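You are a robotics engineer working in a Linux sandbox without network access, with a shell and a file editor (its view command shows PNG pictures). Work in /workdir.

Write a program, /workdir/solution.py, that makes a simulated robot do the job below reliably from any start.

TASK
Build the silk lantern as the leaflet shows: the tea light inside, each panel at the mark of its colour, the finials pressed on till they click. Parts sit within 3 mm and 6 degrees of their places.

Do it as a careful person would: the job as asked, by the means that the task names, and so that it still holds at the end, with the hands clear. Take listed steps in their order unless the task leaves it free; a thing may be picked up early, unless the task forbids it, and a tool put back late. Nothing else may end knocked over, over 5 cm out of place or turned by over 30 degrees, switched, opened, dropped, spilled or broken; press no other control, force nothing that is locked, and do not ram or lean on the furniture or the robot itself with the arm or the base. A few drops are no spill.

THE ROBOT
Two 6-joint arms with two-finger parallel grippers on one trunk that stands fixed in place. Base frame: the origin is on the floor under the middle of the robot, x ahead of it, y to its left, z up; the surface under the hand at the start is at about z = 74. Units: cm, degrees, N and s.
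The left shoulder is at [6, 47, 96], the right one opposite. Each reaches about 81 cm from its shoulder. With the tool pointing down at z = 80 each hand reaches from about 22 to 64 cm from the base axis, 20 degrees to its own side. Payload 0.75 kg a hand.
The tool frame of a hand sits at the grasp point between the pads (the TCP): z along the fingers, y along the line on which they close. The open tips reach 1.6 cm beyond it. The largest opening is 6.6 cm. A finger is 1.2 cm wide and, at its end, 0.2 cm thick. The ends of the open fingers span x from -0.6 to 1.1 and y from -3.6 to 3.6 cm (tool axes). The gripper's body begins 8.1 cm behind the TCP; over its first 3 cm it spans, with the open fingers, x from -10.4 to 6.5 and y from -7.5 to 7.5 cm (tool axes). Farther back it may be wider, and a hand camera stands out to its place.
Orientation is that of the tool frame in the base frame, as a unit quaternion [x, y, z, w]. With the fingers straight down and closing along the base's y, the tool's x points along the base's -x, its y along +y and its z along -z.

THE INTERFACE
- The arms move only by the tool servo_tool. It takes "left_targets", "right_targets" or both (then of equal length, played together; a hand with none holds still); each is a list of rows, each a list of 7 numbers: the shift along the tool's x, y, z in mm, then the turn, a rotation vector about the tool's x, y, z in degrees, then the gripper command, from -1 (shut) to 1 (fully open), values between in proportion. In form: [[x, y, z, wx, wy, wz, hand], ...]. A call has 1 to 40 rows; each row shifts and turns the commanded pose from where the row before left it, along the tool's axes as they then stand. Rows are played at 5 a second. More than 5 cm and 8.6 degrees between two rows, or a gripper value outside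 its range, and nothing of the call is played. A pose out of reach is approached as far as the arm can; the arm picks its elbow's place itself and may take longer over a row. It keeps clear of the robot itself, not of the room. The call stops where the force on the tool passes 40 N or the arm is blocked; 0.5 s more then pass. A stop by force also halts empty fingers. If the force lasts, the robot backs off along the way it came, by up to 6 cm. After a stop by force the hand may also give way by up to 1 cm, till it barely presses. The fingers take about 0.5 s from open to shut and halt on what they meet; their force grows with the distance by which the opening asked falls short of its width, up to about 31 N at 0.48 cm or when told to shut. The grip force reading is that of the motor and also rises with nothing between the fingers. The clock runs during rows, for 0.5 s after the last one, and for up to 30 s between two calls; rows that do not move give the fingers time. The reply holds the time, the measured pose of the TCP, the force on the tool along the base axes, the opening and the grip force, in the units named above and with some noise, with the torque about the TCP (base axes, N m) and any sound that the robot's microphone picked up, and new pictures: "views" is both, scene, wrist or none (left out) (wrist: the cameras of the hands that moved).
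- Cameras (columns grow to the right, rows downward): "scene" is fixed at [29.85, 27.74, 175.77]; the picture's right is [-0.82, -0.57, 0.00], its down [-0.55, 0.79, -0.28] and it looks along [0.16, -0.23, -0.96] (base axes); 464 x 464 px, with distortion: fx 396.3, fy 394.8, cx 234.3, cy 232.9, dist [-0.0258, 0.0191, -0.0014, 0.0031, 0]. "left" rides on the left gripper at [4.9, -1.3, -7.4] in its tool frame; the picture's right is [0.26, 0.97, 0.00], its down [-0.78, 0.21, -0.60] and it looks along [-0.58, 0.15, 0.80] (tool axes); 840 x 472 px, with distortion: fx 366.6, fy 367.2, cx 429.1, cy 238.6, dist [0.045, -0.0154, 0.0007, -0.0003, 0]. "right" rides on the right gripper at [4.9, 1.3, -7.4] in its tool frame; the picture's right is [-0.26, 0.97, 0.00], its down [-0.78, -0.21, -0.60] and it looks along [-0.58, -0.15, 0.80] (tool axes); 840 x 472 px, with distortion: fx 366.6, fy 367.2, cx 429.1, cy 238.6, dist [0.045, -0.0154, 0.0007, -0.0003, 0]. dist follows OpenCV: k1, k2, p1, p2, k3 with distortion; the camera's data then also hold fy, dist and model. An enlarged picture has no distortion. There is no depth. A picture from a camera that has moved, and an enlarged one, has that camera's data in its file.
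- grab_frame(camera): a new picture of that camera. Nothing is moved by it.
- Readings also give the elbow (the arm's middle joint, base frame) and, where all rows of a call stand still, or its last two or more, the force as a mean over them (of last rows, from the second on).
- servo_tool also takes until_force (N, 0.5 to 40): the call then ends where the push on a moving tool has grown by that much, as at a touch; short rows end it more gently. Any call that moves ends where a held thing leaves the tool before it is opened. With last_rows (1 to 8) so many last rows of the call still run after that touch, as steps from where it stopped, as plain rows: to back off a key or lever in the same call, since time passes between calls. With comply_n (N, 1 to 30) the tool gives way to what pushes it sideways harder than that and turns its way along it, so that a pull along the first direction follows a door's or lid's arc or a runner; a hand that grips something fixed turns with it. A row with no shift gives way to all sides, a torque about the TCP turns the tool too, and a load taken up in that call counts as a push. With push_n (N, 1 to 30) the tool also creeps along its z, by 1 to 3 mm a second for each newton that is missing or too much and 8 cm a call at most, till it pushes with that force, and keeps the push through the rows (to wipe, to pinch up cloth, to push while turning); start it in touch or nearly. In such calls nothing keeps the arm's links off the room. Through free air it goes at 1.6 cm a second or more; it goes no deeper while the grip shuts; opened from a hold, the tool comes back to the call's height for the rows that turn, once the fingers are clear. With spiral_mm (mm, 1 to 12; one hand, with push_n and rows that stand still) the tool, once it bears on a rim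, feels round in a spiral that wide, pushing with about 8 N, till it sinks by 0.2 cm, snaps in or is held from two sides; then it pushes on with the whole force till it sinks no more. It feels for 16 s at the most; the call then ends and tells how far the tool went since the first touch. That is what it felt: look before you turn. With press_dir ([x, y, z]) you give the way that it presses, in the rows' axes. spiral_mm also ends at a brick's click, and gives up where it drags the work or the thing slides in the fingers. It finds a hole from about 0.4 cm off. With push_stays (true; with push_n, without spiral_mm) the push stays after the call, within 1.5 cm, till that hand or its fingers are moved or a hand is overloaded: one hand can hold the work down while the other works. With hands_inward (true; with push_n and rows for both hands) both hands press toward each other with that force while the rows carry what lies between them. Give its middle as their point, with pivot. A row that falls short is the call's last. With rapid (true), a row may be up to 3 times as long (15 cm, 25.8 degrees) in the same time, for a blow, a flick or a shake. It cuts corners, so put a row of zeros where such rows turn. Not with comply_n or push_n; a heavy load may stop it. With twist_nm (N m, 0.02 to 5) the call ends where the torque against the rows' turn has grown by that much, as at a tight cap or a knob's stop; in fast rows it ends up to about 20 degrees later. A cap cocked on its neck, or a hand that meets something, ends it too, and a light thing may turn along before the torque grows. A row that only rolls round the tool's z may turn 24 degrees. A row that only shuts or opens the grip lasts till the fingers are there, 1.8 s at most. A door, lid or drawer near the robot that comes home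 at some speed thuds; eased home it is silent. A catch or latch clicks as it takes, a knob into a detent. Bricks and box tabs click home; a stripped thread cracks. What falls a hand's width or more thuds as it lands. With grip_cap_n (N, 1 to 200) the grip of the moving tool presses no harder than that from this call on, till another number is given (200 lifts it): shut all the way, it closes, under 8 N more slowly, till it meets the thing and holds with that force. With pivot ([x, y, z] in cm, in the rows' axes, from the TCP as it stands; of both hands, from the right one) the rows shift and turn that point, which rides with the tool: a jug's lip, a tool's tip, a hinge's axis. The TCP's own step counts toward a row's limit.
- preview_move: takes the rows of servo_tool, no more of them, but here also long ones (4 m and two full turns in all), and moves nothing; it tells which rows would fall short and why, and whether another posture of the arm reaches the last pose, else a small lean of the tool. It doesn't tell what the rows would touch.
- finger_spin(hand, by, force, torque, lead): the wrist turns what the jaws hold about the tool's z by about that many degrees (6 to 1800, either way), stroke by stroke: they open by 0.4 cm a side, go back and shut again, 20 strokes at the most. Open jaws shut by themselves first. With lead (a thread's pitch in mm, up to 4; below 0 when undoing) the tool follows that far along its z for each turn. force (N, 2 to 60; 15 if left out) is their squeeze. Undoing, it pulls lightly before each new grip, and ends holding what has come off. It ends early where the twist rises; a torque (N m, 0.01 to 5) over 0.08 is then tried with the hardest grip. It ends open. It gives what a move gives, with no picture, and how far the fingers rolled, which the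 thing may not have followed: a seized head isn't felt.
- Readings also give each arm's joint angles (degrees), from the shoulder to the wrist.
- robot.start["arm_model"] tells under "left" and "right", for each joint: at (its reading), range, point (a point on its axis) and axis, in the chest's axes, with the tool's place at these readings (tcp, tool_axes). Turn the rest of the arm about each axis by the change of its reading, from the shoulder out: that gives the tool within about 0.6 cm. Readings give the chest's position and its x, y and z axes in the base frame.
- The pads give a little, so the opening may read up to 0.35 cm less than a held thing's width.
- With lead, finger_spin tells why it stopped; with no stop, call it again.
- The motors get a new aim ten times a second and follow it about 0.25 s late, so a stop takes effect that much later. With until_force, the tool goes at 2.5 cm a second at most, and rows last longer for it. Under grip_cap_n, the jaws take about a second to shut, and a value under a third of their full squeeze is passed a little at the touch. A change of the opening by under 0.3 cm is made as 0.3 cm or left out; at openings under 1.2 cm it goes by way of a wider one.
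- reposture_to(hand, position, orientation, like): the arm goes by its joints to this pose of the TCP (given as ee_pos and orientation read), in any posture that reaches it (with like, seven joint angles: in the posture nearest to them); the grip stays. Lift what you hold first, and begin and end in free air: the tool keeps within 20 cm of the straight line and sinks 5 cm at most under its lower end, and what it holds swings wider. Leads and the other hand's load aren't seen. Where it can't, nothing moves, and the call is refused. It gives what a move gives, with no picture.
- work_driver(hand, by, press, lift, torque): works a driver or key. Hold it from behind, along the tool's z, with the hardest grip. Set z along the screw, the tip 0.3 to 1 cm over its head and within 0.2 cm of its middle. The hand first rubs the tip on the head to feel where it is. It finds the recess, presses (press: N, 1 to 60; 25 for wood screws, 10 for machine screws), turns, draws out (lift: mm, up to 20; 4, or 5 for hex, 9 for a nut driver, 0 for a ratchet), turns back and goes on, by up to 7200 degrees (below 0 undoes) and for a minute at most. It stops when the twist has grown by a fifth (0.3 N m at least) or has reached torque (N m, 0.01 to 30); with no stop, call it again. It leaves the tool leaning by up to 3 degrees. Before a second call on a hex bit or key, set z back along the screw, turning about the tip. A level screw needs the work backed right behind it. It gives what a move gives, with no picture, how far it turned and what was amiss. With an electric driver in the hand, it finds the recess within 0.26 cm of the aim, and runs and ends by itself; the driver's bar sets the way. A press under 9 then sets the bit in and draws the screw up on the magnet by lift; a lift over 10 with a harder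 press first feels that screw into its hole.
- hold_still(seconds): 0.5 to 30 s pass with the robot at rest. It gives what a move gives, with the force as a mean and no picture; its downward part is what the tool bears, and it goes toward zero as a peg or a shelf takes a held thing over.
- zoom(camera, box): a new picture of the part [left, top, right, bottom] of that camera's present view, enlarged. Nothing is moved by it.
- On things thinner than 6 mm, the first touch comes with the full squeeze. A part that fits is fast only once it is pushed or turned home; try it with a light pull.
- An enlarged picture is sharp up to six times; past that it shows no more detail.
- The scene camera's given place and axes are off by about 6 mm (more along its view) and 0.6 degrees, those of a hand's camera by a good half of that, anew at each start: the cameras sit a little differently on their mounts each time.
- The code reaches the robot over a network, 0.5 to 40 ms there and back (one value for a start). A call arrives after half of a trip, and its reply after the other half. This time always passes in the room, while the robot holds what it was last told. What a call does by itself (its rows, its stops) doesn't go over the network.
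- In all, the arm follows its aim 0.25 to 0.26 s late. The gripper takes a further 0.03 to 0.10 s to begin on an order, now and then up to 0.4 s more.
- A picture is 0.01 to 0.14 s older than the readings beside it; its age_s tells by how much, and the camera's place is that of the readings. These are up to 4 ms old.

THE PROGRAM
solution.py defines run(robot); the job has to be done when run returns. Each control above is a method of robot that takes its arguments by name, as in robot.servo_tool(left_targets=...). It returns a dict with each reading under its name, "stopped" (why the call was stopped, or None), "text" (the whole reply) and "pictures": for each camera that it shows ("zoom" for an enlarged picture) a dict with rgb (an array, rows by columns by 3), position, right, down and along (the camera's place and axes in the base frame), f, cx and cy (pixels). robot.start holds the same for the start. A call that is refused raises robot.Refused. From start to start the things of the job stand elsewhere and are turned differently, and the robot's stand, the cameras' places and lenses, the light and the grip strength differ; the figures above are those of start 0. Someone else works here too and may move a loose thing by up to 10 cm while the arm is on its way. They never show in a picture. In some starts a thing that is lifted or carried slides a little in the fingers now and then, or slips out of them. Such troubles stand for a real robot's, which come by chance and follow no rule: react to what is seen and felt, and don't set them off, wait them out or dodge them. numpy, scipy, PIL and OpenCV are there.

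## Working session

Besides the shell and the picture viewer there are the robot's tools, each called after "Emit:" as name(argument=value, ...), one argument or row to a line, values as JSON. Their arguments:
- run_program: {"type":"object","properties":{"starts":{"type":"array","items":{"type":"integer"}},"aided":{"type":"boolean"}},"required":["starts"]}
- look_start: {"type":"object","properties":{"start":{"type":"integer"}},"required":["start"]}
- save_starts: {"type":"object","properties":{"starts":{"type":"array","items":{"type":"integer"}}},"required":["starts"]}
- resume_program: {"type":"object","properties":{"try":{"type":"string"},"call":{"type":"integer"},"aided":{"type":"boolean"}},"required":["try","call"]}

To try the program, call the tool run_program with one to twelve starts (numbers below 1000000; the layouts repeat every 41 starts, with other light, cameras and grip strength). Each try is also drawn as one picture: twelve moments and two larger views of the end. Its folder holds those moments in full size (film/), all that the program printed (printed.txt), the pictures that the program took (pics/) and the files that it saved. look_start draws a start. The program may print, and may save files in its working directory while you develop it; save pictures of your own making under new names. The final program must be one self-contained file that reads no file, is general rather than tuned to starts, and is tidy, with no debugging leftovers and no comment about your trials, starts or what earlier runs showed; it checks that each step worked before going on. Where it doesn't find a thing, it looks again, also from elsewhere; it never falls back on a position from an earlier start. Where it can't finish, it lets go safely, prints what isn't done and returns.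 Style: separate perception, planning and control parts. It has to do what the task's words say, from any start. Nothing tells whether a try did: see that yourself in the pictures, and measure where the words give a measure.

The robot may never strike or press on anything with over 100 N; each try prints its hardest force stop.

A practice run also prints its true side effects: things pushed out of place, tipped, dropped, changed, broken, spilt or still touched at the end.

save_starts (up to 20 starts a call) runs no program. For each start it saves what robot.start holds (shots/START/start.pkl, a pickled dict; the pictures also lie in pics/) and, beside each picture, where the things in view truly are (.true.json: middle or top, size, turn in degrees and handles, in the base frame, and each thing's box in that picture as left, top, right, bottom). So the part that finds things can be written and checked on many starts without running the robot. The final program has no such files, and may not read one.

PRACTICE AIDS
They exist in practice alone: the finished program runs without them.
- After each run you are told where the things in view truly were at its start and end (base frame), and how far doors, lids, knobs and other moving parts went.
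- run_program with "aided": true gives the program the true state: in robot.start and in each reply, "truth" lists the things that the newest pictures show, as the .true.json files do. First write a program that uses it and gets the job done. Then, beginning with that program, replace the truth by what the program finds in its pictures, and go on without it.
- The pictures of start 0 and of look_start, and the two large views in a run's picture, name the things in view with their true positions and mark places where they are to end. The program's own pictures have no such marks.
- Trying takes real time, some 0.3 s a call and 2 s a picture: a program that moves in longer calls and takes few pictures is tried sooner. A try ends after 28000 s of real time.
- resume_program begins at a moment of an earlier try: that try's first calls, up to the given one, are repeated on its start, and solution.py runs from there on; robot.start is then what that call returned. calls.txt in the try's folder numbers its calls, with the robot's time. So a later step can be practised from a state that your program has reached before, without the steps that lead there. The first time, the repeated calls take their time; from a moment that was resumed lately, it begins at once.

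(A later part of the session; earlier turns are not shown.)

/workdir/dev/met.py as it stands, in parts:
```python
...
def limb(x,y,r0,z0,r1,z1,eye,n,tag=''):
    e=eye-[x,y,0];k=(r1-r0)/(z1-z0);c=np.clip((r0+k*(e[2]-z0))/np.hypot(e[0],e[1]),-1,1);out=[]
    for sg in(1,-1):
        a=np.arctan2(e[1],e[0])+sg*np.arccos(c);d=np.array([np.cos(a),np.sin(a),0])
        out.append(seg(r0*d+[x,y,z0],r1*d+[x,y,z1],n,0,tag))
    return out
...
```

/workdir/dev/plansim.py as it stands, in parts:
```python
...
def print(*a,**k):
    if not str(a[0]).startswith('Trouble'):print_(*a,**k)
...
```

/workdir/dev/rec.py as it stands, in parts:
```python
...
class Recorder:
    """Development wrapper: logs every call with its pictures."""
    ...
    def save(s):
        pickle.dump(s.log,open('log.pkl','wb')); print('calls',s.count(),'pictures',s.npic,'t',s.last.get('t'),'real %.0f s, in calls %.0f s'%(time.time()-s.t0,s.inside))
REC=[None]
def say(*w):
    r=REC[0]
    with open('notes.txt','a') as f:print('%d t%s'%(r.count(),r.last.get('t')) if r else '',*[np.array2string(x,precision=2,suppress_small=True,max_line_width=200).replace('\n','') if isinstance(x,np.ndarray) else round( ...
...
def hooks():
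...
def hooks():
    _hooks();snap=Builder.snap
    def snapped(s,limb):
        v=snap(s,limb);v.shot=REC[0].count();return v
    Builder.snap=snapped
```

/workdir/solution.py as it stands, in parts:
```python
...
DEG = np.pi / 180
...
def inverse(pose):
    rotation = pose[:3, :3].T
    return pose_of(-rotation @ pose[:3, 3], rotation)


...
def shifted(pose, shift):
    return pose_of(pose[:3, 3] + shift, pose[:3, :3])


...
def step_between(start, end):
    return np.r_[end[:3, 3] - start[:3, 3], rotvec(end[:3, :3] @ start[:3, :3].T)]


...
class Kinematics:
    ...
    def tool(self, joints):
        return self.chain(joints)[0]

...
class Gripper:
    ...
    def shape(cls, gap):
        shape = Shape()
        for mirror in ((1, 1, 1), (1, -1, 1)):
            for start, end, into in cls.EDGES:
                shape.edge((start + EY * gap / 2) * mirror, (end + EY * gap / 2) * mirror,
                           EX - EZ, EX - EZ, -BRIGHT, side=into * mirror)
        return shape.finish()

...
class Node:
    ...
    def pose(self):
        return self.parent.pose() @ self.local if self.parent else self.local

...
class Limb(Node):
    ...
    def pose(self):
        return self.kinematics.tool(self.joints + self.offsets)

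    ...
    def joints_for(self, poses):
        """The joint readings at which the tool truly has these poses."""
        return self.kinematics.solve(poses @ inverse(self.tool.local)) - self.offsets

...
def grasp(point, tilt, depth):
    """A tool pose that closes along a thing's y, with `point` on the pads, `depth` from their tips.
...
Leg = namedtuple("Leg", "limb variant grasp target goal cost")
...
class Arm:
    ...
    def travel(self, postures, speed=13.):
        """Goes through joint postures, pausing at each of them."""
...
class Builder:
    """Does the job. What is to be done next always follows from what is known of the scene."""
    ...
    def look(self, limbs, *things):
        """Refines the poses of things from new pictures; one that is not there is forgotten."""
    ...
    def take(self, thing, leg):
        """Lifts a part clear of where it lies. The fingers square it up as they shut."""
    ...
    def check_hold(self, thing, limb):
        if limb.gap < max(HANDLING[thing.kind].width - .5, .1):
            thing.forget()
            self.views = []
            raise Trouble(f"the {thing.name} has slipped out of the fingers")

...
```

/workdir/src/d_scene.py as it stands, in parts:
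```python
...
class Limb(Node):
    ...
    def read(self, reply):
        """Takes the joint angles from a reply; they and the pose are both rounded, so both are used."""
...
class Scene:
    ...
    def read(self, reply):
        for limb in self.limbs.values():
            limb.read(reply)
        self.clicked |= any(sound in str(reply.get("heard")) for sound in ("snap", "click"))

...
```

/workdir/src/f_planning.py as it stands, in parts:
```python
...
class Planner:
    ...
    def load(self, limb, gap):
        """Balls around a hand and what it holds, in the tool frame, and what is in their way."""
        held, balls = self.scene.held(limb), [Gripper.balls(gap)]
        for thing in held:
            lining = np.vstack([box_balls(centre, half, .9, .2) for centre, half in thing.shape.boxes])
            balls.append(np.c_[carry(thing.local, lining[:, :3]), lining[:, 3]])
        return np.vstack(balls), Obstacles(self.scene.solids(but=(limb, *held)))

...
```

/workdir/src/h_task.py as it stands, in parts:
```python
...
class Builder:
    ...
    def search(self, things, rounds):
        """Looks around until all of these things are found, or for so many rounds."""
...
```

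```bash
cd /workdir/runs; for d in 031_* 032_*; do n=$(grep -n "PLAN top frame" $d/notes.txt | head -1 | cut -d: -f1); echo "$d $(sed -n "$n,\$p" $d/notes.txt | grep -E "PLAN top frame" | head -1 | cut -d']' -f2-3 | cut -c1-50) | $(sed -n "$n,\$p" $d/notes.txt | awk '/ held /{h=1} h&&/fit top frame/{print; c++; if(c==2)exit}' | sed 's/.*fit top frame//' | tr '\n' ' ')"; done
```

```text
031_start6151  right tilt -0.0 [0.3 5.1 1.8] 0 0.02 |  m 0.83 seen 1711 like 0.89 sur 1 [-0.8 -0.3 -0.5 -0.2 -0.1 -0.1]  m 0.71 seen 1343 like 0.67 sur 6 [ 0.3 -0.2  0.4 -0.1 -0.5 -0.2] 
031_start6153  right tilt -0.0 [ 0.3 -5.1  1.8] 0 0.02 |  m 0.80 seen 2165 like 0.88 sur 0 [-0.1  0.3 -0.8 -0.   0.1  0. ]  m 0.95 seen 774 like 0.87 sur 6 [-0.2  0.2 -0.1  0.6 -0.5  0.2] 
031_start6158  right tilt -0.0 [0.3 5.1 1.8] 0 0.02 |  m 0.76 seen 1874 like 0.79 sur 1 [-0.6  0.3  0.3  0.1 -0.2 -0.3]  m 0.76 seen 1386 like 0.68 sur 11 [-0.3 -0.2  0.4 -0.3 -0.8  0.1] 
031_start6160  right tilt -0.0 [0.3 5.1 1.8] 0 0.02 |  m 0.79 seen 1856 like 0.93 sur 6 [ 0.1  0.6 -3.4 -0.5  0.1 -0.1]  m 0.76 seen 1470 like 0.53 sur 20 [ 0.2  0.  -0.3  0.9  0.1 -0.3] 
031_start6161  right tilt -0.0 [0.3 5.1 1.8] 0 0.02 |  m 0.89 seen 1084 like 0.86 sur 1 [-0.  -0.9  0.2 -0.2  0.3  0.3]  m 0.82 seen 1508 like 0.64 sur 2 [-0.2  0.4  0.2 -0.2  0.1 -0.2] 
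031_start6163  right tilt -0.0 [0.3 5.1 1.8] 0 0.03 |  m 0.84 seen 1795 like 0.92 sur 1 [-0.2 -0.7 -0.7  0.5 -0.1  0.2]  m 0.83 seen 1374 like 0.77 sur 3 [-0.1 -0.   0.8  0.  -0.3 -0. ] 
031_start6164  right tilt -0.0 [0.3 5.1 1.8] 0 0.03 |  m 0.74 seen 1904 like 0.59 sur 0 [-0.4  0.2 -0.2 -0.   0.   0.2]  m 0.77 seen 1483 like 0.63 sur 26 [ 1.  -0.1  1.  -0.5 -0.5  0. ] 
031_start6166  right tilt -0.0 [0.3 5.1 1.8] 0 0.02 |  m 0.79 seen 1898 like 0.83 sur 2 [ 1.1 -0.1 -0.6 -0.1 -0.1 -1.4]  m 0.72 seen 1514 like 0.70 sur 10 [ 0.3  0.   0.3 -0.3 -0.8 -0.1] 
031_start6167  right tilt -0.0 [0.3 5.1 1.8] 0 0.02 |  m 0.81 seen 1626 like 0.95 sur 1 [-0.6  0.1 -0.6 -0.1 -0.1 -0.5]  m 0.71 seen 1355 like 0.67 sur 9 [-0.9  0.3  1.1 -0.1 -0.4  0.2] 
031_start6168  right tilt -0.0 [ 0.3 -5.1  1.8] 0 0.02 |  m 0.74 seen 2147 like 0.92 sur 1 [-0.1 -0.1 -0.3  0.4 -0.3  0.3]  m 0.88 seen 1004 like 0.89 sur 3 [-0.1  0.1 -0.   0.5 -0.3  0.1] 
031_start6169  right tilt -0.0 [0.3 5.1 1.8] 0 0.02 |  m 0.79 seen 1672 like 0.93 sur 1 [ 0.3  1.   0.7  0.1  0.  -0.3]  m 0.75 seen 1423 like 0.65 sur 16 [ 0.4 -0.2  1.  -0.5 -0.6  0.2] 
031_start6170  right tilt -0.0 [0.3 5.1 1.8] 0 0.04 |  m 0.75 seen 1935 like 0.79 sur 1 [-0.3  0.9 -0.6  0.  -0.  -0.1]  m 0.76 seen 1343 like 0.63 sur 14 [ 0.  -0.2  0.7 -0.1 -0.7  0.1] 
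032_start6171  right tilt -0.0 [0.3 5.1 1.8] 0 0.03 |  m 0.76 seen 1946 like 0.80 sur 2 [ 1.2 -0.9 -0.3 -0.  -0.2  0.1]  m 0.77 seen 1355 like 0.76 sur 3 [-0.3 -0.1  0.1  0.2 -0.1 -0.2] 
032_start6172  right tilt -0.0 [0.3 5.1 1.8] 0 0.19 |  m 0.80 seen 1902 like 0.79 sur 3 [ 1.3  1.2  0.3 -0.5 -0.  -0.2]  m 0.74 seen 1377 like 0.66 sur 8 [-0.5 -0.2  0.4 -0.1 -0.7  0.1] 
032_start6173  right tilt -0.0 [0.3 5.1 1.8] 0 0.03 |  m 0.87 seen 1520 like 0.93 sur 1 [-0.7  0.2 -0.5  0.3  0.3 -0.2]  m 0.79 seen 1467 like 0.70 sur 11 [ 0.1 -0.2  0.8 -0.2 -0.6  0.1] 
032_start6175  right tilt -0.0 [0.3 5.1 1.8] 0 0.56 |  m 0.80 seen 2011 like 0.77 sur 0 [ 0.1 -0.3  0.5  0.3  0.5  0. ]  m 0.74 seen 1388 like 0.60 sur 20 [-0.2 -0.1  0.7 -0.4 -0.9 -0. ] 
032_start6176  right tilt -0.0 [ 0.3 -5.1  1.8] 0 0.03 |  m 0.85 seen 2049 like 0.66 sur 1 [-0.9  0.  -0.7  0.1 -0.4  0.4]  m 0.94 seen 789 like 0.85 sur 3 [ 0.3  0.2  0.2  0.6 -0.   0. ] 
032_start6178  right tilt -0.0 [ 0.3 -5.1  1.8] 0 0.02 |  m 0.82 seen 2170 like 0.85 sur 9 [-0.3 -0.6 -4.6 -1.2  0.2  0. ]  m 0.94 seen 893 like 0.87 sur 5 [-0.1  0.1 -1.3  0.3 -0.3  0. ] 
032_start6179  right tilt -0.0 [0.3 5.1 1.8] 0 0.02 |  m 0.87 seen 1227 like 0.78 sur 2 [ 0.5 -0.6  0.8 -0.   0.  -0.2]  m 0.82 seen 1100 like 0.74 sur 4 [-0.3  0.9 -0.3  0.1  0.6 -0.2] 
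032_start6181  left tilt 10.0 [ 0.52 -5.1   1.73] 0 1.36 |  m 0.79 seen 1996 like 0.50 sur 1 [ 0.1  1.2 -0.1  0.2 -0.1  0.3]  m 0.75 seen 1574 like 0.87 sur 18 [-0.3 -0.7 -0.1  0.2 -0.6 -0.2] 
032_start6182  right tilt -0.0 [0.3 5.1 1.8] 0 0.04 |  m 0.78 seen 1934 like 0.82 sur 0 [ 0.1  0.4  0.5 -0.1  0.2  0.1]  m 0.76 seen 1354 like 0.62 sur 18 [ 0.2 -0.1  1.1 -0.2 -0.8  0.1] 
032_start6185  right tilt -0.0 [ 0.3 -5.1  1.8] 0 0.03 |  m 0.81 seen 2090 like 0.87 sur 1 [-0.7 -0.6 -0.2  0.1 -0.1  0. ]  m 0.93 seen 1122 like 0.88 sur 4 [-0.2  0.2 -0.1  0.4 -0.5  0.1] 
032_start6189  right tilt 10.0 [0.52 5.1  1.73] 0 1.02 |  m 0.73 seen 1954 like 0.73 sur 1 [ 0.6  0.1 -0.  -0.5  0.1  0. ]  m 0.68 seen 1596 like 0.64 sur 10 [-0.3  0.3  0.1 -0.3 -0.6  0.2] 
032_start6190  right tilt -0.0 [0.3 5.1 1.8] 0 0.02 |  m 0.80 seen 1329 like 0.92 sur 2 [0.5 0.5 0.1 0.2 0.3 0. ]  m 0.75 seen 1270 like 0.91 sur 3 [ 0.  -0.1  0.1  0.1  0.1 -0.2] 
```

View /workdir/runs/032_start6179/film.png

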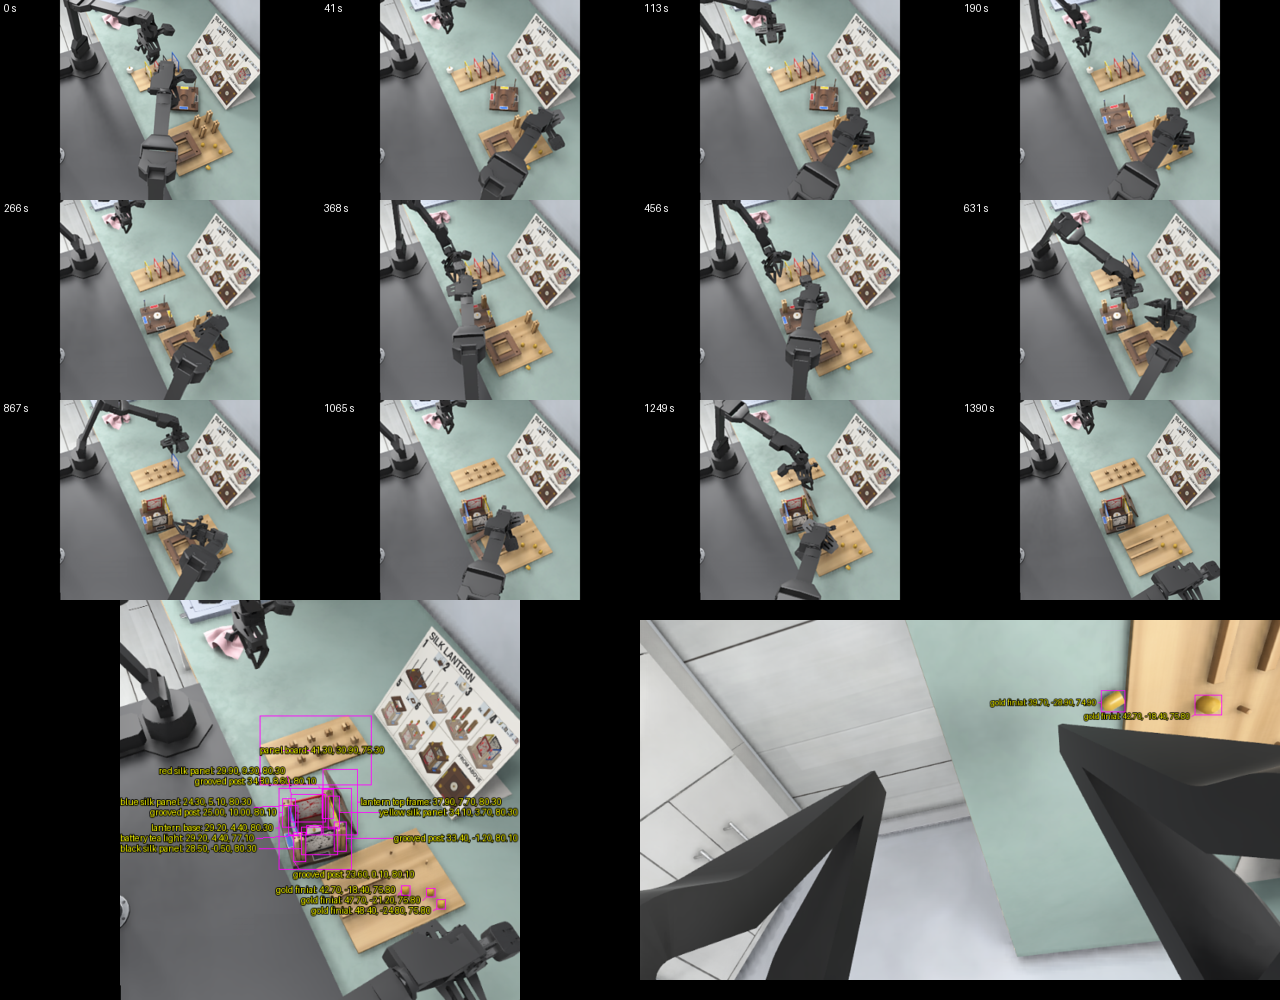

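```bash
cd /workdir/runs; cat > ../tmp/slides.py <<'E'
import sys,re,glob
for d in sys.argv[1:]:
    L=open(d+'/notes.txt').read().split('\n');cur=None;out=[];name=None
    for l in L:
        m=re.search(r't([\d.]+) PLAN (.*?) \[',l)
        if m:name=m.group(2)
        if ' held [' in l:
            cur=[name,[]];out.append(cur)
        if 'RESULT' in l or 'left the tool' in l:
            if cur and 'left the tool' in l:cur[1].append('OUT')
            cur=None
        if cur and 'fit '+cur[0] in l and ' m ' in l:
            v=[float(x) for x in l.split('[')[-1].strip(' ]').split()]
            if max(map(abs,v[:3]))>2.2 or max(map(abs,v[3:]))>3.5:cur[1].append('%.0f,%.0f,%.0f/%.0f'%(*v[:3],max(map(abs,v[3:]))))
    print(d[4:],' | '.join('%s %s'%(n.split()[-1],' '.join(s[:4])) for n,s in out if s))
E
python ../tmp/slides.py 031_* 032_*
```

```text
start6151 panel -0,-2,1/1 -5,5,-0/3 | finial 2,2,0/5 -0,-1,0/4 | finial -2,3,-2/3
start6153 post -0,-2,3/1 -0,-3,1/2 | post 1,-3,0/2 -0,-2,1/2 | post 0,-2,-2/4 1,2,0/3 | panel -1,0,-2/0 | finial 2,0,-3/3
start6158 post 1,-3,1/2 -0,2,-1/2 | post 2,-3,-0/1 | post 2,-2,1/1 | panel -1,2,0/1 4,1,1/2 | panel 2,-3,1/2 -4,2,-4/7 3,0,3/4 | panel 1,-3,-3/2 -0,-0,2/1
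start6160 panel 1,3,-1/0 0,-2,1/1 | panel -2,2,-3/1 | panel 2,-2,2/2 2,-1,2/1 | panel 2,3,0/2 -1,-4,-1/3 1,3,0/2 1,3,0/2 | frame 0,1,-3/0 | finial 0,0,0/4 | finial 2,2,-5/3
start6161 light 1,-1,-2/5 | post -2,3,1/1 | panel 1,-3,1/2 -0,3,0/2 | panel -3,2,-1/2 -3,6,-3/4 | finial -0,-1,2/6 -2,-3,1/9 | finial -0,-0,-0/5
start6163 post 6,-2,4/2 -1,-3,-0/2 | post -1,2,1/2 | panel 2,-3,1/2 | panel -2,-0,0/1 1,-0,-3/2 | finial -1,-2,0/5
start6164 post 2,-3,2/1 1,2,-1/1 | panel 2,-0,-1/2 | panel 0,2,0/1 -4,-2,1/2 -3,-0,1/2 -4,0,1/3 | panel 0,3,2/2 -0,-2,-1/2 -1,2,-0/2 | finial 0,1,-2/5
start6166 post -5,1,1/0 | panel -2,4,-3/4 -2,4,-4/3 2,-3,2/3 4,1,-0/1 | panel -2,-0,7/1 2,2,-7/2 -2,-2,5/2 1,-0,-4/1 | panel 1,-3,1/2 -1,3,-1/2 | frame 1,0,1/4 | finial -1,-2,2/9 | finial 2,2,-5/1
start6167 post 0,2,0/2 -0,-3,-0/2 | post -2,8,3/5 2,-8,-4/6 | panel 1,5,-3/2 | panel 3,-0,1/2 | finial 1,1,-1/4 | finial 0,1,-1/4 -0,-1,0/4
start6168 post -1,-3,0/2 | post -0,3,2/2 | panel -2,3,-2/1 -4,3,-2/2 3,-2,1/2 -3,1,-1/2
start6169 post -1,2,0/2 | post -1,3,1/1 | panel -2,0,1/3 -0,2,-5/1
start6170 light 0,-0,-5/0 | post 2,-0,1/2 | post 1,-5,-1/5 -1,5,2/7 | panel 11,3,2/8 -9,-2,-2/6 | panel -0,2,-3/1 10,4,-7/6 | panel 3,-7,1/5 | finial -0,-2,1/4
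start6171 post -2,-3,2/2 | post -3,-4,0/3 | panel -3,-2,-0/3 3,5,1/4 -3,-6,-0/4 2,3,-2/4 | panel 1,4,-1/4 -2,2,-1/1 3,-0,1/2 0,2,-3/2 | panel 0,1,-4/1 | panel -2,4,-0/1 3,-2,1/3
start6172 post 0,2,2/1 0,-2,0/3 | panel -3,1,-1/1 | panel -2,4,-1/3 -3,5,-2/4 -2,5,-2/5 -2,5,-1/4
start6173 post -2,3,1/1 0,3,1/3 0,-3,-1/3 | post 1,3,1/2 -1,-3,-1/2 -1,-3,0/2 | panel 1,-2,1/2 1,-2,0/2 -2,4,-2/2 2,-2,0/2 | panel 9,1,1/7 -3,-1,0/2 2,2,0/2 -3,-1,1/2 | panel 3,0,0/1 -2,-0,-0/1 0,1,-4/2 | panel -2,-0,-4/0
start6175 post 1,2,0/1 | post 0,1,4/1 -2,-2,0/2 | post -0,-1,3/1 | panel 1,2,2/1 0,-2,0/2 0,2,-3/2 -3,-2,1/2 | panel 1,-3,1/1 0,-3,0/2 | panel -5,2,-3/6 -1,-0,-3/0 | panel 0,4,-2/2 -0,2,-3/1
start6176 post -0,-0,-12/0 | panel -0,3,2/2 | panel -1,-0,-3/0 -2,4,0/3 0,-1,-3/2 | finial 0,-1,0/5
start6178 light -0,-0,-8/2 | post 0,-2,1/0 | panel -1,4,-1/2 -0,2,-0/1 | panel -1,2,-1/1 -1,3,-1/2 -1,2,-1/2 | panel -3,2,0/1 | panel 1,-5,-0/4 | frame -0,-1,-5/1 | finial -1,-2,2/1
start6179 post -2,-5,3/1 | post 0,-2,3/1 | panel 2,2,0/1 | panel 1,4,-4/6 21,-1,6/14 5,-3,2/2 0,-3,2/4 | frame OUT | frame OUT | frame OUT
start6181 post 2,0,-2/2 -0,-0,3/0 0,2,-9/1 0,-2,9/1 | post OUT | post 3,1,-0/0 | post -3,-2,4/1 | post -3,1,3/3 | panel 3,-0,0/1 | panel 0,3,-1/0 2,-0,-7/2 | panel 0,2,-4/2 | finial -0,-1,1/4 | finial -0,-3,0/13 -0,-0,1/4
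start6182 post 1,0,3/0 | post 0,5,2/10 -0,-3,-0/9 | panel -4,-1,-3/3 | panel -1,-1,-3/1 -0,-0,-2/1 | panel -2,0,-2/2 | finial -0,-1,1/5
start6185 panel 0,-2,1/2 | panel -0,3,-0/1
start6189 post -0,-0,-3/0 | post 1,-5,0/2 1,3,1/2 | panel 2,5,-2/3 | panel -5,1,-4/4 | frame -0,0,-1/4 | finial -2,-9,1/22
start6190 post -0,-3,0/1 | post 5,3,0/3 | post -1,2,-2/1 | panel -1,-2,-1/4 | panel 0,1,-2/3 | frame OUT | frame OUT | frame OUT | frame OUT | frame OUT
```

```bash
cd /workdir; cat dev/sh.py; python dev/sh.py 032_start6179 2 0.75 608-612 624-627 2>&1 | tail -3
```

```text
import sys,glob,cv2,numpy as np
# sh.py run cols scale n1 n2 ... : contact sheet of fit pictures
run,cols,scale=sys.argv[1],int(sys.argv[2]),float(sys.argv[3]);fs=sorted(glob.glob(f'/workdir/runs/{run}/fit_*.jpg'))
if len(sys.argv)>4:
    want=[]
    for a in sys.argv[4:]:
        lo,_,hi=a.partition('-');want+=[f for f in fs if int(lo)<=int(f[-8:-4])<=int(hi or lo)]
    fs=want
ims=[]
for f in fs:
    im=cv2.imread(f);cv2.putText(im,f[-8:-4],(4,460),0,.8,(255,255,0),2);ims.append(im)
ims+=[ims[0]*0]*(-len(ims)%cols);im=np.vstack([np.hstack(ims[i:i+cols]) for i in range(0,len(ims),cols)])
cv2.imwrite('/workdir/tmp/a.png',cv2.resize(im,None,fx=scale,fy=scale,interpolation=cv2.INTER_AREA if scale<1 else cv2.INTER_CUBIC))
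```

View /workdir/tmp/a.png

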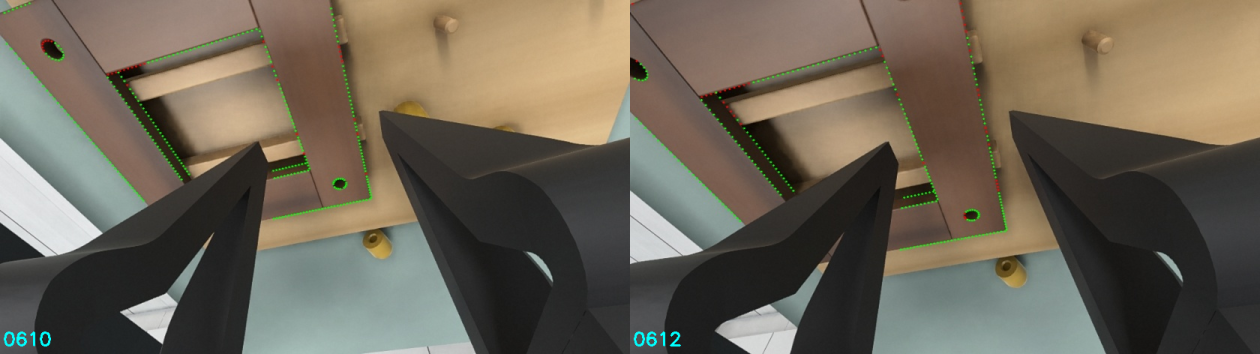

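```bash
cd /workdir; cat dev/dv.py; python - <<'E'
import pickle,numpy as np
for d,rng in (('032_start6179',range(616,623)),('032_start6179',range(666,674)),('032_start6190',range(651,657)),('032_start6190',range(679,684)),('032_start6181',range(158,163)),('032_start6172',None)):
    L=pickle.load(open(f'runs/{d}/log.pkl','rb'))
    if rng is None:
        print(d,[ (r['right_finger_gap'],r['right_grasp_force']) for n,k,r in L if 2.7<r['right_finger_gap']<3.1 and r['right_grasp_force']>5][:12]);continue
    print(d)
    for i in rng:
        n,k,r=L[i];print(' ',i,n,[(a,len(v)) for a,v in k.items() if 'targets' in a],r['t'],r['right_ee_pos'],r['right_finger_gap'],r['right_grasp_force'],r['stopped'])
E
```

```text
import sys,pickle,json,time,os
for f in sorted(os.listdir('/workdir/src')):
    if f.endswith('.py') and f[0] in os.environ.get('PARTS','abcdefgh'): exec(compile(open('/workdir/src/'+f).read(),'/workdir/src/'+f,'exec'))
np.set_printoptions(precision=3,suppress=True,linewidth=220)
def pic(p): return p if 'rgb' in p else {**p,'rgb':np.ascontiguousarray((cv2.imread(p['file']) if 'file' in p else cv2.imdecode(p['png'],1))[:,:,::-1])}
def campose(p):
    u,_,v=np.linalg.svd(np.array([p['right'],p['down'],p['along']]).T);return pose_of(p['position'],u@v)
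def toolpose(r,h):return pose_of(r[h+'_ee_pos'],Rotation.from_quat(r[h+'_orientation']).as_matrix())
def loadlog(run):return pickle.load(open(f'/workdir/runs/{run}/log.pkl','rb'))
def loadstart(s):return pickle.load(open(f'/workdir/shots/{s}/start.pkl','rb'))
def truth(s):
    T={}
    for c in('scene','left','right'):
        for t in json.load(open(f'/workdir/shots/{s%41}/pics/000_{c}.true.json'))['things']:T[(t['name'],tuple(t['centre']))]=t
    return list(T.values())
def dots(im,px,hits,z=1):
    for p,h in zip(px,hits):cv2.circle(im,tuple(np.round(((p+.5)*z-.5)*16).astype(int).tolist()),14,(0,255,0) if h>.4 else (0,0,255),-1,cv2.LINE_AA,4)
def sheet(ims,cols,out,scale=1):
    ims=list(ims);ims+=[ims[0]*0]*(-len(ims)%cols);im=np.vstack([np.hstack(ims[i:i+cols]) for i in range(0,len(ims),cols)])
    cv2.imwrite(out,im if scale==1 else cv2.resize(im,None,fx=scale,fy=scale,interpolation=cv2.INTER_AREA))
def label(im,s,y=16):cv2.putText(im,s,(4,y),0,.55,(0,0,0),3);cv2.putText(im,s,(4,y),0,.55,(255,255,0),1)
def true_pose(t,shape):
    """rough pose from a truth entry (tilt direction unknown)"""
    c=np.array(t['centre'],float);n=t['name'];yaw=t['yaw']*DEG
    if 'board' in n:return flat_pose(c[0],c[1],74,yaw+np.pi/2)
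    z={'base':74,'post':c[2]-4.75,'panel':c[2]-4.5,'frame':c[2]-.4,'finial':c[2]-1.05,'light':c[2]-1.9}[n.split()[-1]]
    return flat_pose(c[0],c[1],z,yaw)
def seed(scene,T):
    left={'post':list(scene.posts),'finial':list(scene.finials)}
    for t in T:
        n=t['name'];k=n.split()[-1]
        if t['tilt']>5:continue
        th={'lantern base':scene.base,'post board':scene.boards[0],'panel board':scene.boards[1],'battery tea light':scene.light,'lantern top frame':scene.frame}.get(n)
        if th is None:th=scene.panels[n.split()[0]] if k=='panel' else left[k].pop()
        th.put(None,true_pose(t,th.shape),doubt((.05,.05,.03),(1.5,1.5,.5) if k=='panel' else (.1,.1,.5)),doubt(.2,2))
exec(open('/workdir/dev/rec.py').read())
def last_state(run,n=None):
    ns=sorted(int(f[6:-4]) for f in os.listdir('/workdir/runs/'+run) if f.startswith('state_'));return restore('/workdir/runs/%s/state_%d.pkl'%(run,ns[-1] if n is None else ns[n]))
032_start6179
  616 servo_tool [('right_targets', 2)] 968.1 [38.31, -16.11, 77.8] 4.39 0.1 None
  617 servo_tool [('right_targets', 2)] 969.3 [38.28, -16.09, 77.76] 2.9 32.5 None
  618 servo_tool [('right_targets', 5)] 970.8 [38.16, -16.16, 79.54] 2.9 33.0 None
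  619 servo_tool [('left_targets', 2)] 972.7 [38.2, -16.14, 79.61] 2.9 33.4 None
  620 servo_tool [('left_targets', 36)] 980.8 [38.31, -16.06, 79.86] 2.9 33.3 None
  621 servo_tool [('right_targets', 40)] 983.4 [38.34, -16.03, 90.35] 0.0 25.7 stopped in row 6 (right hand): the held thing left the tool; the commanded pose is now the measured one
  622 reposture_to [] 984.2 [38.28, -16.06, 90.16] 0.0 25.9 None
032_start6179
  666 servo_tool [('right_targets', 2)] 1085.7 [32.1, -10.75, 78.12] 4.39 0.2 None
  667 servo_tool [('right_targets', 2)] 1086.8 [32.11, -10.72, 78.09] 2.9 32.6 None
  668 servo_tool [('right_targets', 5)] 1088.3 [32.24, -10.7, 80.04] 2.9 32.9 None
  669 servo_tool [('left_targets', 2)] 1090.3 [32.28, -10.66, 80.15] 2.9 32.8 None
  670 servo_tool [('left_targets', 17)] 1094.3 [32.34, -10.58, 80.29] 2.9 33.1 None
  671 servo_tool [('left_targets', 2)] 1100.3 [32.4, -10.51, 80.46] 2.9 33.1 None
  672 servo_tool [('left_targets', 16)] 1104.2 [32.39, -10.47, 80.54] 2.9 32.8 None
  673 servo_tool [('right_targets', 40)] 1115.4 [29.88, -1.66, 94.33] 0.0 25.6 stopped in row 40 (right hand): the held thing left the tool; the commanded pose is now the measured one
032_start6190
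  651 servo_tool [('right_targets', 2)] 1066.3 [41.1, -18.56, 77.78] 4.37 0.1 None
  652 servo_tool [('right_targets', 2)] 1067.4 [41.1, -18.57, 77.76] 2.89 33.1 None
  653 servo_tool [('right_targets', 5)] 1069.0 [41.13, -18.68, 79.64] 2.89 33.0 None
  654 servo_tool [('left_targets', 2)] 1070.7 [41.19, -18.63, 79.72] 2.89 33.3 None
  655 servo_tool [('left_targets', 25)] 1076.5 [41.3, -18.52, 79.96] 2.89 33.0 None
  656 servo_tool [('right_targets', 40)] 1083.0 [39.37, -12.25, 91.47] 0.0 25.6 stopped in row 27 (right hand): the held thing left the tool; the commanded pose is now the measured one
032_start6190
  679 servo_tool [('right_targets', 2)] 1137.7 [44.85, -15.65, 77.78] 4.41 0.0 None
  680 servo_tool [('right_targets', 2)] 1138.8 [44.86, -15.65, 77.76] 2.89 32.6 None
  681 servo_tool [('right_targets', 5)] 1140.4 [44.83, -15.7, 79.69] 2.89 32.8 None
  682 servo_tool [('left_targets', 2)] 1142.5 [44.89, -15.67, 79.8] 2.89 33.5 None
  683 servo_tool [('right_targets', 22)] 1147.1 [35.18, -41.25, 101.13] 0.0 24.5 stopped in row 17 (right hand): the held thing left the tool; the commanded pose is now the measured one
032_start6181
  158 servo_tool [('right_targets', 2)] 330.6 [46.61, -8.48, 83.3] 4.2 0.0 None
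  159 servo_tool [('right_targets', 2)] 331.7 [46.66, -8.46, 83.31] 2.13 28.6 None
  160 servo_tool [('right_targets', 5)] 333.2 [46.58, -8.49, 85.23] 2.13 27.9 None
  161 servo_tool [('left_targets', 21)] 338.6 [46.66, -8.37, 85.56] 2.13 28.1 None
  162 servo_tool [('right_targets', 27)] 340.8 [46.9, -8.17, 94.08] 0.0 20.8 stopped in row 5 (right hand): the held thing left the tool; the commanded pose is now the measured one
032_start6172 [(2.9, 33.3), (2.9, 32.6), (2.9, 33.5), (2.9, 33.0), (2.9, 32.8), (2.9, 32.5), (2.9, 32.7), (2.9, 33.5), (2.9, 33.1), (2.9, 33.3), (2.9, 32.8), (2.9, 33.0)]
```

```bash
cd /workdir; cat src/*.py dev/rec.py > solution.py; cat >> solution.py <<'E'

def run(robot):
    r=REC[0]=Recorder(robot);hooks()
    try:
        b=Builder(r);sc=b.scene;b.search([sc.base,sc.frame,*sc.posts,*sc.finials],3)
        f=sc.frame;limb=sc.limbs['right'];arm=b.arms[limb]
        v=max(f.shape.symmetries,key=lambda s:(f.pose()@s)[0,1])
        leg=Leg(limb,v,grasp(np.array([0,5.1,.0]),0,.8),None,None,0)
        b.take(f,leg);t0=limb.tool.pose();g=inverse(leg.grasp)
        def show():
            b.check_hold(f,limb);b.look([limb],f);e=step_between(g,f.local);say('INHAND',np.r_[e[:3]*10,e[3:]/DEG].round(1),limb.tool.pose()[:3,3],limb.gap)
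        show()
        for d in [(0,0,4),(0,0,8),(0,0,12),(0,0,15),(0,-8,15),(0,0,15),(0,-8,15),(0,0,15),(0,-8,15),(0,0,15),(0,0,4)]:
            arm.travel([limb.joints_for(shifted(t0,np.array(d,float)))]);show()
    except Exception:traceback.print_exc(file=open('notes.txt','a'));print('EXC')
    finally:r.save()
E
```

```text
(no output)
```

Emit:
run_program(
  starts=[6190,6179],
)

```text
start 6190: the program ran to its end; ended at 173 s after 77 calls; force stops 0; side effects: lantern top is still touched; picture: runs/033_start6190/film.png
truly, at the start (base frame, cm): lantern base middle [55.5, -3.2, 80.3], turned -1.0 degrees; grooved post middle [52.2, -17.3, 79.5], turned -92.0 degrees; grooved post middle [58.7, -17.6, 79.5], turned -92.0 degrees; grooved post middle [52.0, -23.3, 79.5], turned -92.0 degrees; grooved post middle [58.5, -23.6, 79.5], turned -92.0 degrees; battery tea light middle [35.8, 17.9, 76.4], turned -3.0 degrees; red silk panel middle [50.8, 20.0, 79.3], turned -76.0 degrees; blue silk panel middle [61.5, 22.6, 79.3], turned -76.0 degrees; black silk panel middle [56.1, 21.3, 79.3], turned -76.0 degrees; yellow silk panel middle [45.5, 18.7, 79.3], turned -76.0 degrees; lantern top frame middle [40.6, -24.3, 76.4], turned -92.0 degrees; gold finial middle [52.1, -26.9, 75.8], turned -116.0 degrees; gold finial middle [59.3, -32.0, 75.8], turned -79.0 degrees; gold finial middle [54.1, -35.9, 75.8], turned -108.0 degrees; gold finial middle [60.5, -36.0, 75.8], turned -155.0 degrees; post board middle [47.4, -24.6, 75.2], turned -92.0 degrees
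truly, at the end (base frame, cm): lantern base middle [55.5, -3.2, 80.3], turned -1.0 degrees; grooved post middle [52.2, -17.3, 79.5], turned -92.0 degrees; grooved post middle [58.7, -17.6, 79.5], turned -92.0 degrees; grooved post middle [52.0, -23.3, 79.5], turned -93.0 degrees; grooved post middle [58.5, -23.6, 79.5], turned -92.0 degrees; battery tea light middle [35.8, 17.9, 76.4], turned -3.0 degrees; red silk panel middle [50.8, 20.0, 79.3], turned -76.0 degrees; blue silk panel middle [61.5, 22.6, 79.3], turned -76.0 degrees; black silk panel middle [56.1, 21.3, 79.3], turned -76.0 degrees; yellow silk panel middle [45.5, 18.7, 79.3], turned -76.0 degrees; lantern top frame middle [40.7, -24.4, 82.4], turned -92.0 degrees; gold finial middle [52.1, -26.9, 75.8], turned -116.0 degrees; gold finial middle [59.3, -32.0, 75.8], turned -79.0 degrees; gold finial middle [54.1, -35.9, 75.8], turned -108.0 degrees; gold finial middle [60.5, -36.0, 75.8], turned -155.0 degrees; post board middle [47.4, -24.6, 75.2], turned -92.0 degrees
calls 77 pictures 26 t 172.6 real 153 s, in calls 109 s

start 6179: the program ran to its end; ended at 166 s after 73 calls; force stops 0; side effects: lantern top is still touched; lantern top does not stay where it was left; picture: runs/033_start6179/film.png
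truly, at the start (base frame, cm): lantern base middle [47.0, 9.4, 80.3], turned -119.0 degrees; grooved post middle [44.5, -8.0, 79.5], turned -90.0 degrees; grooved post middle [51.0, -8.0, 79.5], turned -90.0 degrees; grooved post middle [44.5, -14.0, 79.5], turned -90.0 degrees; grooved post middle [51.0, -14.0, 79.5], turned -90.0 degrees; battery tea light middle [27.8, 39.5, 76.4], turned 167.0 degrees; red silk panel middle [41.2, 30.9, 79.3], turned -89.0 degrees; blue silk panel middle [52.2, 31.0, 79.3], turned -89.0 degrees; black silk panel middle [46.7, 31.0, 79.3], turned -89.0 degrees; yellow silk panel middle [35.7, 30.8, 79.3], turned -89.0 degrees; lantern top frame middle [33.2, -15.5, 76.4], turned -90.0 degrees; gold finial middle [42.7, -18.3, 75.8], turned -79.0 degrees; gold finial middle [47.7, -21.2, 75.8], turned 140.0 degrees; gold finial middle [39.7, -28.9, 74.9], turned 21.0 degrees; gold finial middle [48.4, -24.8, 75.8], turned -91.0 degrees; post board middle [40.0, -15.5, 75.2], turned -90.0 degrees
truly, at the end (base frame, cm): lantern base middle [47.0, 9.4, 80.3], turned -119.0 degrees; grooved post middle [51.0, -8.0, 79.5], turned -90.0 degrees; grooved post middle [44.5, -14.0, 79.5], turned -90.0 degrees; grooved post middle [51.0, -14.0, 79.5], turned -90.0 degrees; battery tea light middle [27.8, 39.5, 76.4], turned 167.0 degrees; red silk panel middle [41.2, 30.9, 79.3], turned -89.0 degrees; blue silk panel middle [52.2, 31.0, 79.3], turned -89.0 degrees; black silk panel middle [46.7, 31.0, 79.3], turned -89.0 degrees; yellow silk panel middle [35.7, 30.8, 79.3], turned -89.0 degrees; lantern top frame middle [33.2, -15.4, 82.3], turned -91.0 degrees; gold finial middle [42.7, -18.3, 75.8], turned -79.0 degrees; gold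 finial middle [47.7, -21.2, 75.8], turned 140.0 degrees; gold finial middle [39.7, -28.9, 74.9], turned 21.0 degrees; gold finial middle [48.4, -24.8, 75.8], turned -91.0 degrees; post board middle [40.0, -15.5, 75.2], turned -90.0 degrees; panel board middle [41.4, 30.9, 75.3], turned -89.0 degrees
calls 73 pictures 26 t 166.5 real 150 s, in calls 105 s
```

```bash
cd /workdir/runs; for d in 033_*; do echo $d; grep -v "  fit" $d/notes.txt | cut -c1-200; done
```

```text
033_start6179
28 t56.3 search 0 ['finial'] [[ 40. -29.  75.] [ 40. -28.  75.]]
40 t109.8 search 1 [] []
43 t125.6 drift [ 0.   -0.01 -0.02] [-0. -0.  0.]
45 t128.2 drift [ 0.02 -0.01 -0.03] [ 0.1  0.  -0. ]
46 t129.7 reach [-2.4 -1.5 -8.7] [1.7 2.1 1.9]
47 t130.6 reach [-1.7 -1.2 -5.1] [2.4 2.6 2.3]
48 t131.6 reach [-0.3 -0.4 -0.7] [2.1 1.  2.8]
49 t132.7 gap 2.9
49 t132.7 held [-0.5 -0.2  0.5  0.5 -0.2 -0.3]
51 t134.9 INHAND [-1.7 -0.1  0.5  0.8 -0.2 -0.2] [ 38.8  -15.69  78.63] 2.9
53 t137.6 INHAND [-0.6  0.2  0.2  1.  -0.5  0.3] [ 38.83 -15.72  82.59] 2.9
55 t140.4 INHAND [-0.6  0.2  0.1  0.9 -0.4  0.3] [ 38.68 -15.64  86.76] 2.9
57 t143.0 INHAND [-0.6  0.2  0.1  0.8 -0.4  0.3] [ 38.86 -15.74  90.6 ] 2.9
59 t145.5 INHAND [-0.5  0.3  0.1  0.8 -0.4  0.2] [ 38.89 -15.7   93.67] 2.9
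61 t148.5 INHAND [-0.5  0.3  0.1  0.7 -0.3  0.2] [ 38.77 -23.61  93.81] 2.9
63 t151.5 INHAND [-0.5  0.3  0.1  0.7 -0.3  0.2] [ 38.9  -15.67  93.51] 2.9
65 t154.4 INHAND [-0.5  0.3  0.1  0.7 -0.3  0.2] [ 38.74 -23.62  93.69] 2.9
67 t157.4 INHAND [-0.5  0.3  0.1  0.7 -0.3  0.2] [ 38.93 -15.85  93.62] 2.9
69 t160.3 INHAND [-0.5  0.3  0.1  0.7 -0.3  0.2] [ 38.82 -23.7   93.51] 2.9
71 t163.3 INHAND [-0.5  0.3  0.1  0.7 -0.3  0.2] [ 38.57 -15.71  93.59] 2.9
73 t166.5 INHAND [-0.5  0.3  0.1  0.7 -0.3  0.2] [ 38.74 -15.72  82.56] 2.9
033_start6190
26 t45.8 search 0 ['post'] [[ 58. -17.  79.] [ 55. -24.  76.]]
39 t105.0 search 1 [] []
43 t127.5 drift [ 0.03  0.02 -0.02] [-0.  -0.   0.1]
45 t130.2 drift [ 0.03  0.02 -0.02] [-0.  -0.   0.1]
46 t131.9 reach [-0.1  0.8 -4.2] [-2.2 -2.2  2. ]
47 t132.9 reach [ 0.6  0.9 -2.8] [-2.2 -0.7  2.2]
48 t133.8 reach [ 0.7  1.  -1.9] [-2.6 -2.2  4. ]
49 t134.8 reach [ 0.2  0.4 -1.5] [-3.8 -2.4  6.1]
50 t135.7 reach [-0.3 -0.1 -1.6] [-3.1 -2.8  7.5]
51 t136.7 reach [-0.8 -0.5 -1.4] [-2.8 -1.6  8.5]
53 t138.8 gap 2.89
53 t138.8 held [-1.3 -1.8  1.2  0.4  0.  -0.2]
55 t141.0 INHAND [-1.   0.   0.6  0.5  0.6  0.3] [ 45.32 -24.51  79.02] 2.89
57 t143.6 INHAND [-1.2  0.   0.7  0.5  0.6  0.3] [ 45.4  -24.4   83.03] 2.89
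59 t146.2 INHAND [-1.2  0.   0.7  0.5  0.6  0.3] [ 45.32 -24.45  87.05] 2.89
61 t148.8 INHAND [-1.3  0.   0.7  0.6  0.6  0.3] [ 45.31 -24.49  90.97] 2.89
63 t151.3 INHAND [-1.3  0.   0.7  0.6  0.6  0.3] [ 45.2  -24.52  94.01] 2.89
65 t154.3 INHAND [-1.3  0.   0.7  0.6  0.6  0.3] [ 45.3  -32.57  94.08] 2.89
67 t157.4 INHAND [-1.3  0.   0.7  0.6  0.6  0.3] [ 45.39 -24.53  93.99] 2.89
69 t160.3 INHAND [-1.3  0.   0.7  0.6  0.6  0.3] [ 45.3  -32.52  94.03] 2.89
71 t163.3 INHAND [-1.4  0.   0.7  0.6  0.6  0.2] [ 45.27 -24.54  93.97] 2.89
73 t166.2 INHAND [-1.4  0.   0.7  0.6  0.6  0.2] [ 45.29 -32.53  94.01] 2.89
75 t169.4 INHAND [-1.4  0.   0.7  0.6  0.6  0.2] [ 45.43 -24.48  93.98] 2.89
77 t172.6 INHAND [-1.4  0.   0.7  0.6  0.6  0.2] [ 45.25 -24.57  82.99] 2.89
```

```bash
cd /workdir; sed -i 's/grasp(np.array(\[0,5.1,.0\]),0,.8)/grasp(np.array([0,5.1,.5]),0,.35)/' solution.py; tail -16 solution.py | head -8
```

```text
def run(robot):
    r=REC[0]=Recorder(robot);hooks()
    try:
        b=Builder(r);sc=b.scene;b.search([sc.base,sc.frame,*sc.posts,*sc.finials],3)
        f=sc.frame;limb=sc.limbs['right'];arm=b.arms[limb]
        v=max(f.shape.symmetries,key=lambda s:(f.pose()@s)[0,1])
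        leg=Leg(limb,v,grasp(np.array([0,5.1,.5]),0,.35),None,None,0)
```

Emit:
run_program(
  starts=[6190,6179],
)

```text
start 6190: the program ran to its end; ended at 173 s after 74 calls; force stops 0; side effects: lantern top is still touched; picture: runs/034_start6190/film.png
truly, at the start (base frame, cm): lantern base middle [55.5, -3.2, 80.3], turned -1.0 degrees; grooved post middle [52.2, -17.3, 79.5], turned -92.0 degrees; grooved post middle [58.7, -17.6, 79.5], turned -92.0 degrees; grooved post middle [52.0, -23.3, 79.5], turned -92.0 degrees; grooved post middle [58.5, -23.6, 79.5], turned -92.0 degrees; battery tea light middle [35.8, 17.9, 76.4], turned -3.0 degrees; red silk panel middle [50.8, 20.0, 79.3], turned -76.0 degrees; blue silk panel middle [61.5, 22.6, 79.3], turned -76.0 degrees; black silk panel middle [56.1, 21.3, 79.3], turned -76.0 degrees; yellow silk panel middle [45.5, 18.7, 79.3], turned -76.0 degrees; lantern top frame middle [40.6, -24.3, 76.4], turned -92.0 degrees; gold finial middle [52.1, -26.9, 75.8], turned -116.0 degrees; gold finial middle [59.3, -32.0, 75.8], turned -79.0 degrees; gold finial middle [54.1, -35.9, 75.8], turned -108.0 degrees; gold finial middle [60.5, -36.0, 75.8], turned -155.0 degrees; post board middle [47.4, -24.6, 75.2], turned -92.0 degrees
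truly, at the end (base frame, cm): lantern base middle [55.5, -3.2, 80.3], turned -1.0 degrees; grooved post middle [52.2, -17.3, 79.5], turned -92.0 degrees; grooved post middle [58.7, -17.6, 79.5], turned -92.0 degrees; grooved post middle [52.0, -23.3, 79.5], turned -92.0 degrees; grooved post middle [58.5, -23.6, 79.5], turned -92.0 degrees; battery tea light middle [35.8, 17.9, 76.4], turned -3.0 degrees; red silk panel middle [50.8, 20.0, 79.3], turned -76.0 degrees; blue silk panel middle [61.5, 22.6, 79.3], turned -76.0 degrees; black silk panel middle [56.1, 21.3, 79.3], turned -76.0 degrees; yellow silk panel middle [45.5, 18.7, 79.3], turned -76.0 degrees; lantern top frame middle [40.5, -24.4, 82.0], turned -92.0 degrees; gold finial middle [52.1, -26.9, 75.8], turned -116.0 degrees; gold finial middle [59.3, -32.0, 75.8], turned -79.0 degrees; gold finial middle [54.1, -35.9, 75.8], turned -108.0 degrees; gold finial middle [60.5, -36.0, 75.8], turned -155.0 degrees; post board middle [47.4, -24.6, 75.2], turned -92.0 degrees
calls 74 pictures 26 t 173.0 real 163 s, in calls 115 s

start 6179: the program ran to its end; ended at 132 s after 61 calls; force stops 0; side effects: lantern top is still touched; lantern top does not stay where it was left; picture: runs/034_start6179/film.png
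truly, at the start (base frame, cm): lantern base middle [47.0, 9.4, 80.3], turned -119.0 degrees; grooved post middle [44.5, -8.0, 79.5], turned -90.0 degrees; grooved post middle [51.0, -8.0, 79.5], turned -90.0 degrees; grooved post middle [44.5, -14.0, 79.5], turned -90.0 degrees; grooved post middle [51.0, -14.0, 79.5], turned -90.0 degrees; battery tea light middle [27.8, 39.5, 76.4], turned 167.0 degrees; red silk panel middle [41.2, 30.9, 79.3], turned -89.0 degrees; blue silk panel middle [52.2, 31.0, 79.3], turned -89.0 degrees; black silk panel middle [46.7, 31.0, 79.3], turned -89.0 degrees; yellow silk panel middle [35.7, 30.8, 79.3], turned -89.0 degrees; lantern top frame middle [33.2, -15.5, 76.4], turned -90.0 degrees; gold finial middle [42.7, -18.3, 75.8], turned -79.0 degrees; gold finial middle [47.7, -21.2, 75.8], turned 140.0 degrees; gold finial middle [39.7, -28.9, 74.9], turned 21.0 degrees; gold finial middle [48.4, -24.8, 75.8], turned -91.0 degrees; post board middle [40.0, -15.5, 75.2], turned -90.0 degrees
truly, at the end (base frame, cm): lantern base middle [47.0, 9.4, 80.3], turned -119.0 degrees; grooved post middle [44.5, -8.0, 79.5], turned -90.0 degrees; grooved post middle [51.0, -8.0, 79.5], turned -90.0 degrees; grooved post middle [44.5, -14.0, 79.5], turned -90.0 degrees; grooved post middle [51.0, -14.0, 79.5], turned -90.0 degrees; battery tea light middle [27.8, 39.5, 76.4], turned 167.0 degrees; red silk panel middle [41.2, 30.9, 79.3], turned -89.0 degrees; blue silk panel middle [52.2, 31.0, 79.3], turned -89.0 degrees; black silk panel middle [46.7, 31.0, 79.3], turned -89.0 degrees; yellow silk panel middle [35.7, 30.8, 79.3], turned -89.0 degrees; lantern top frame middle [33.2, -15.6, 81.8], turned -90.0 degrees; gold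 finial middle [42.7, -18.3, 75.8], turned -79.0 degrees; gold finial middle [47.7, -21.2, 75.8], turned 140.0 degrees; gold finial middle [39.7, -28.9, 74.9], turned 21.0 degrees; gold finial middle [48.4, -24.8, 75.8], turned -91.0 degrees; post board middle [40.0, -15.5, 75.2], turned -90.0 degrees
calls 61 pictures 22 t 132.3 real 136 s, in calls 96 s
```

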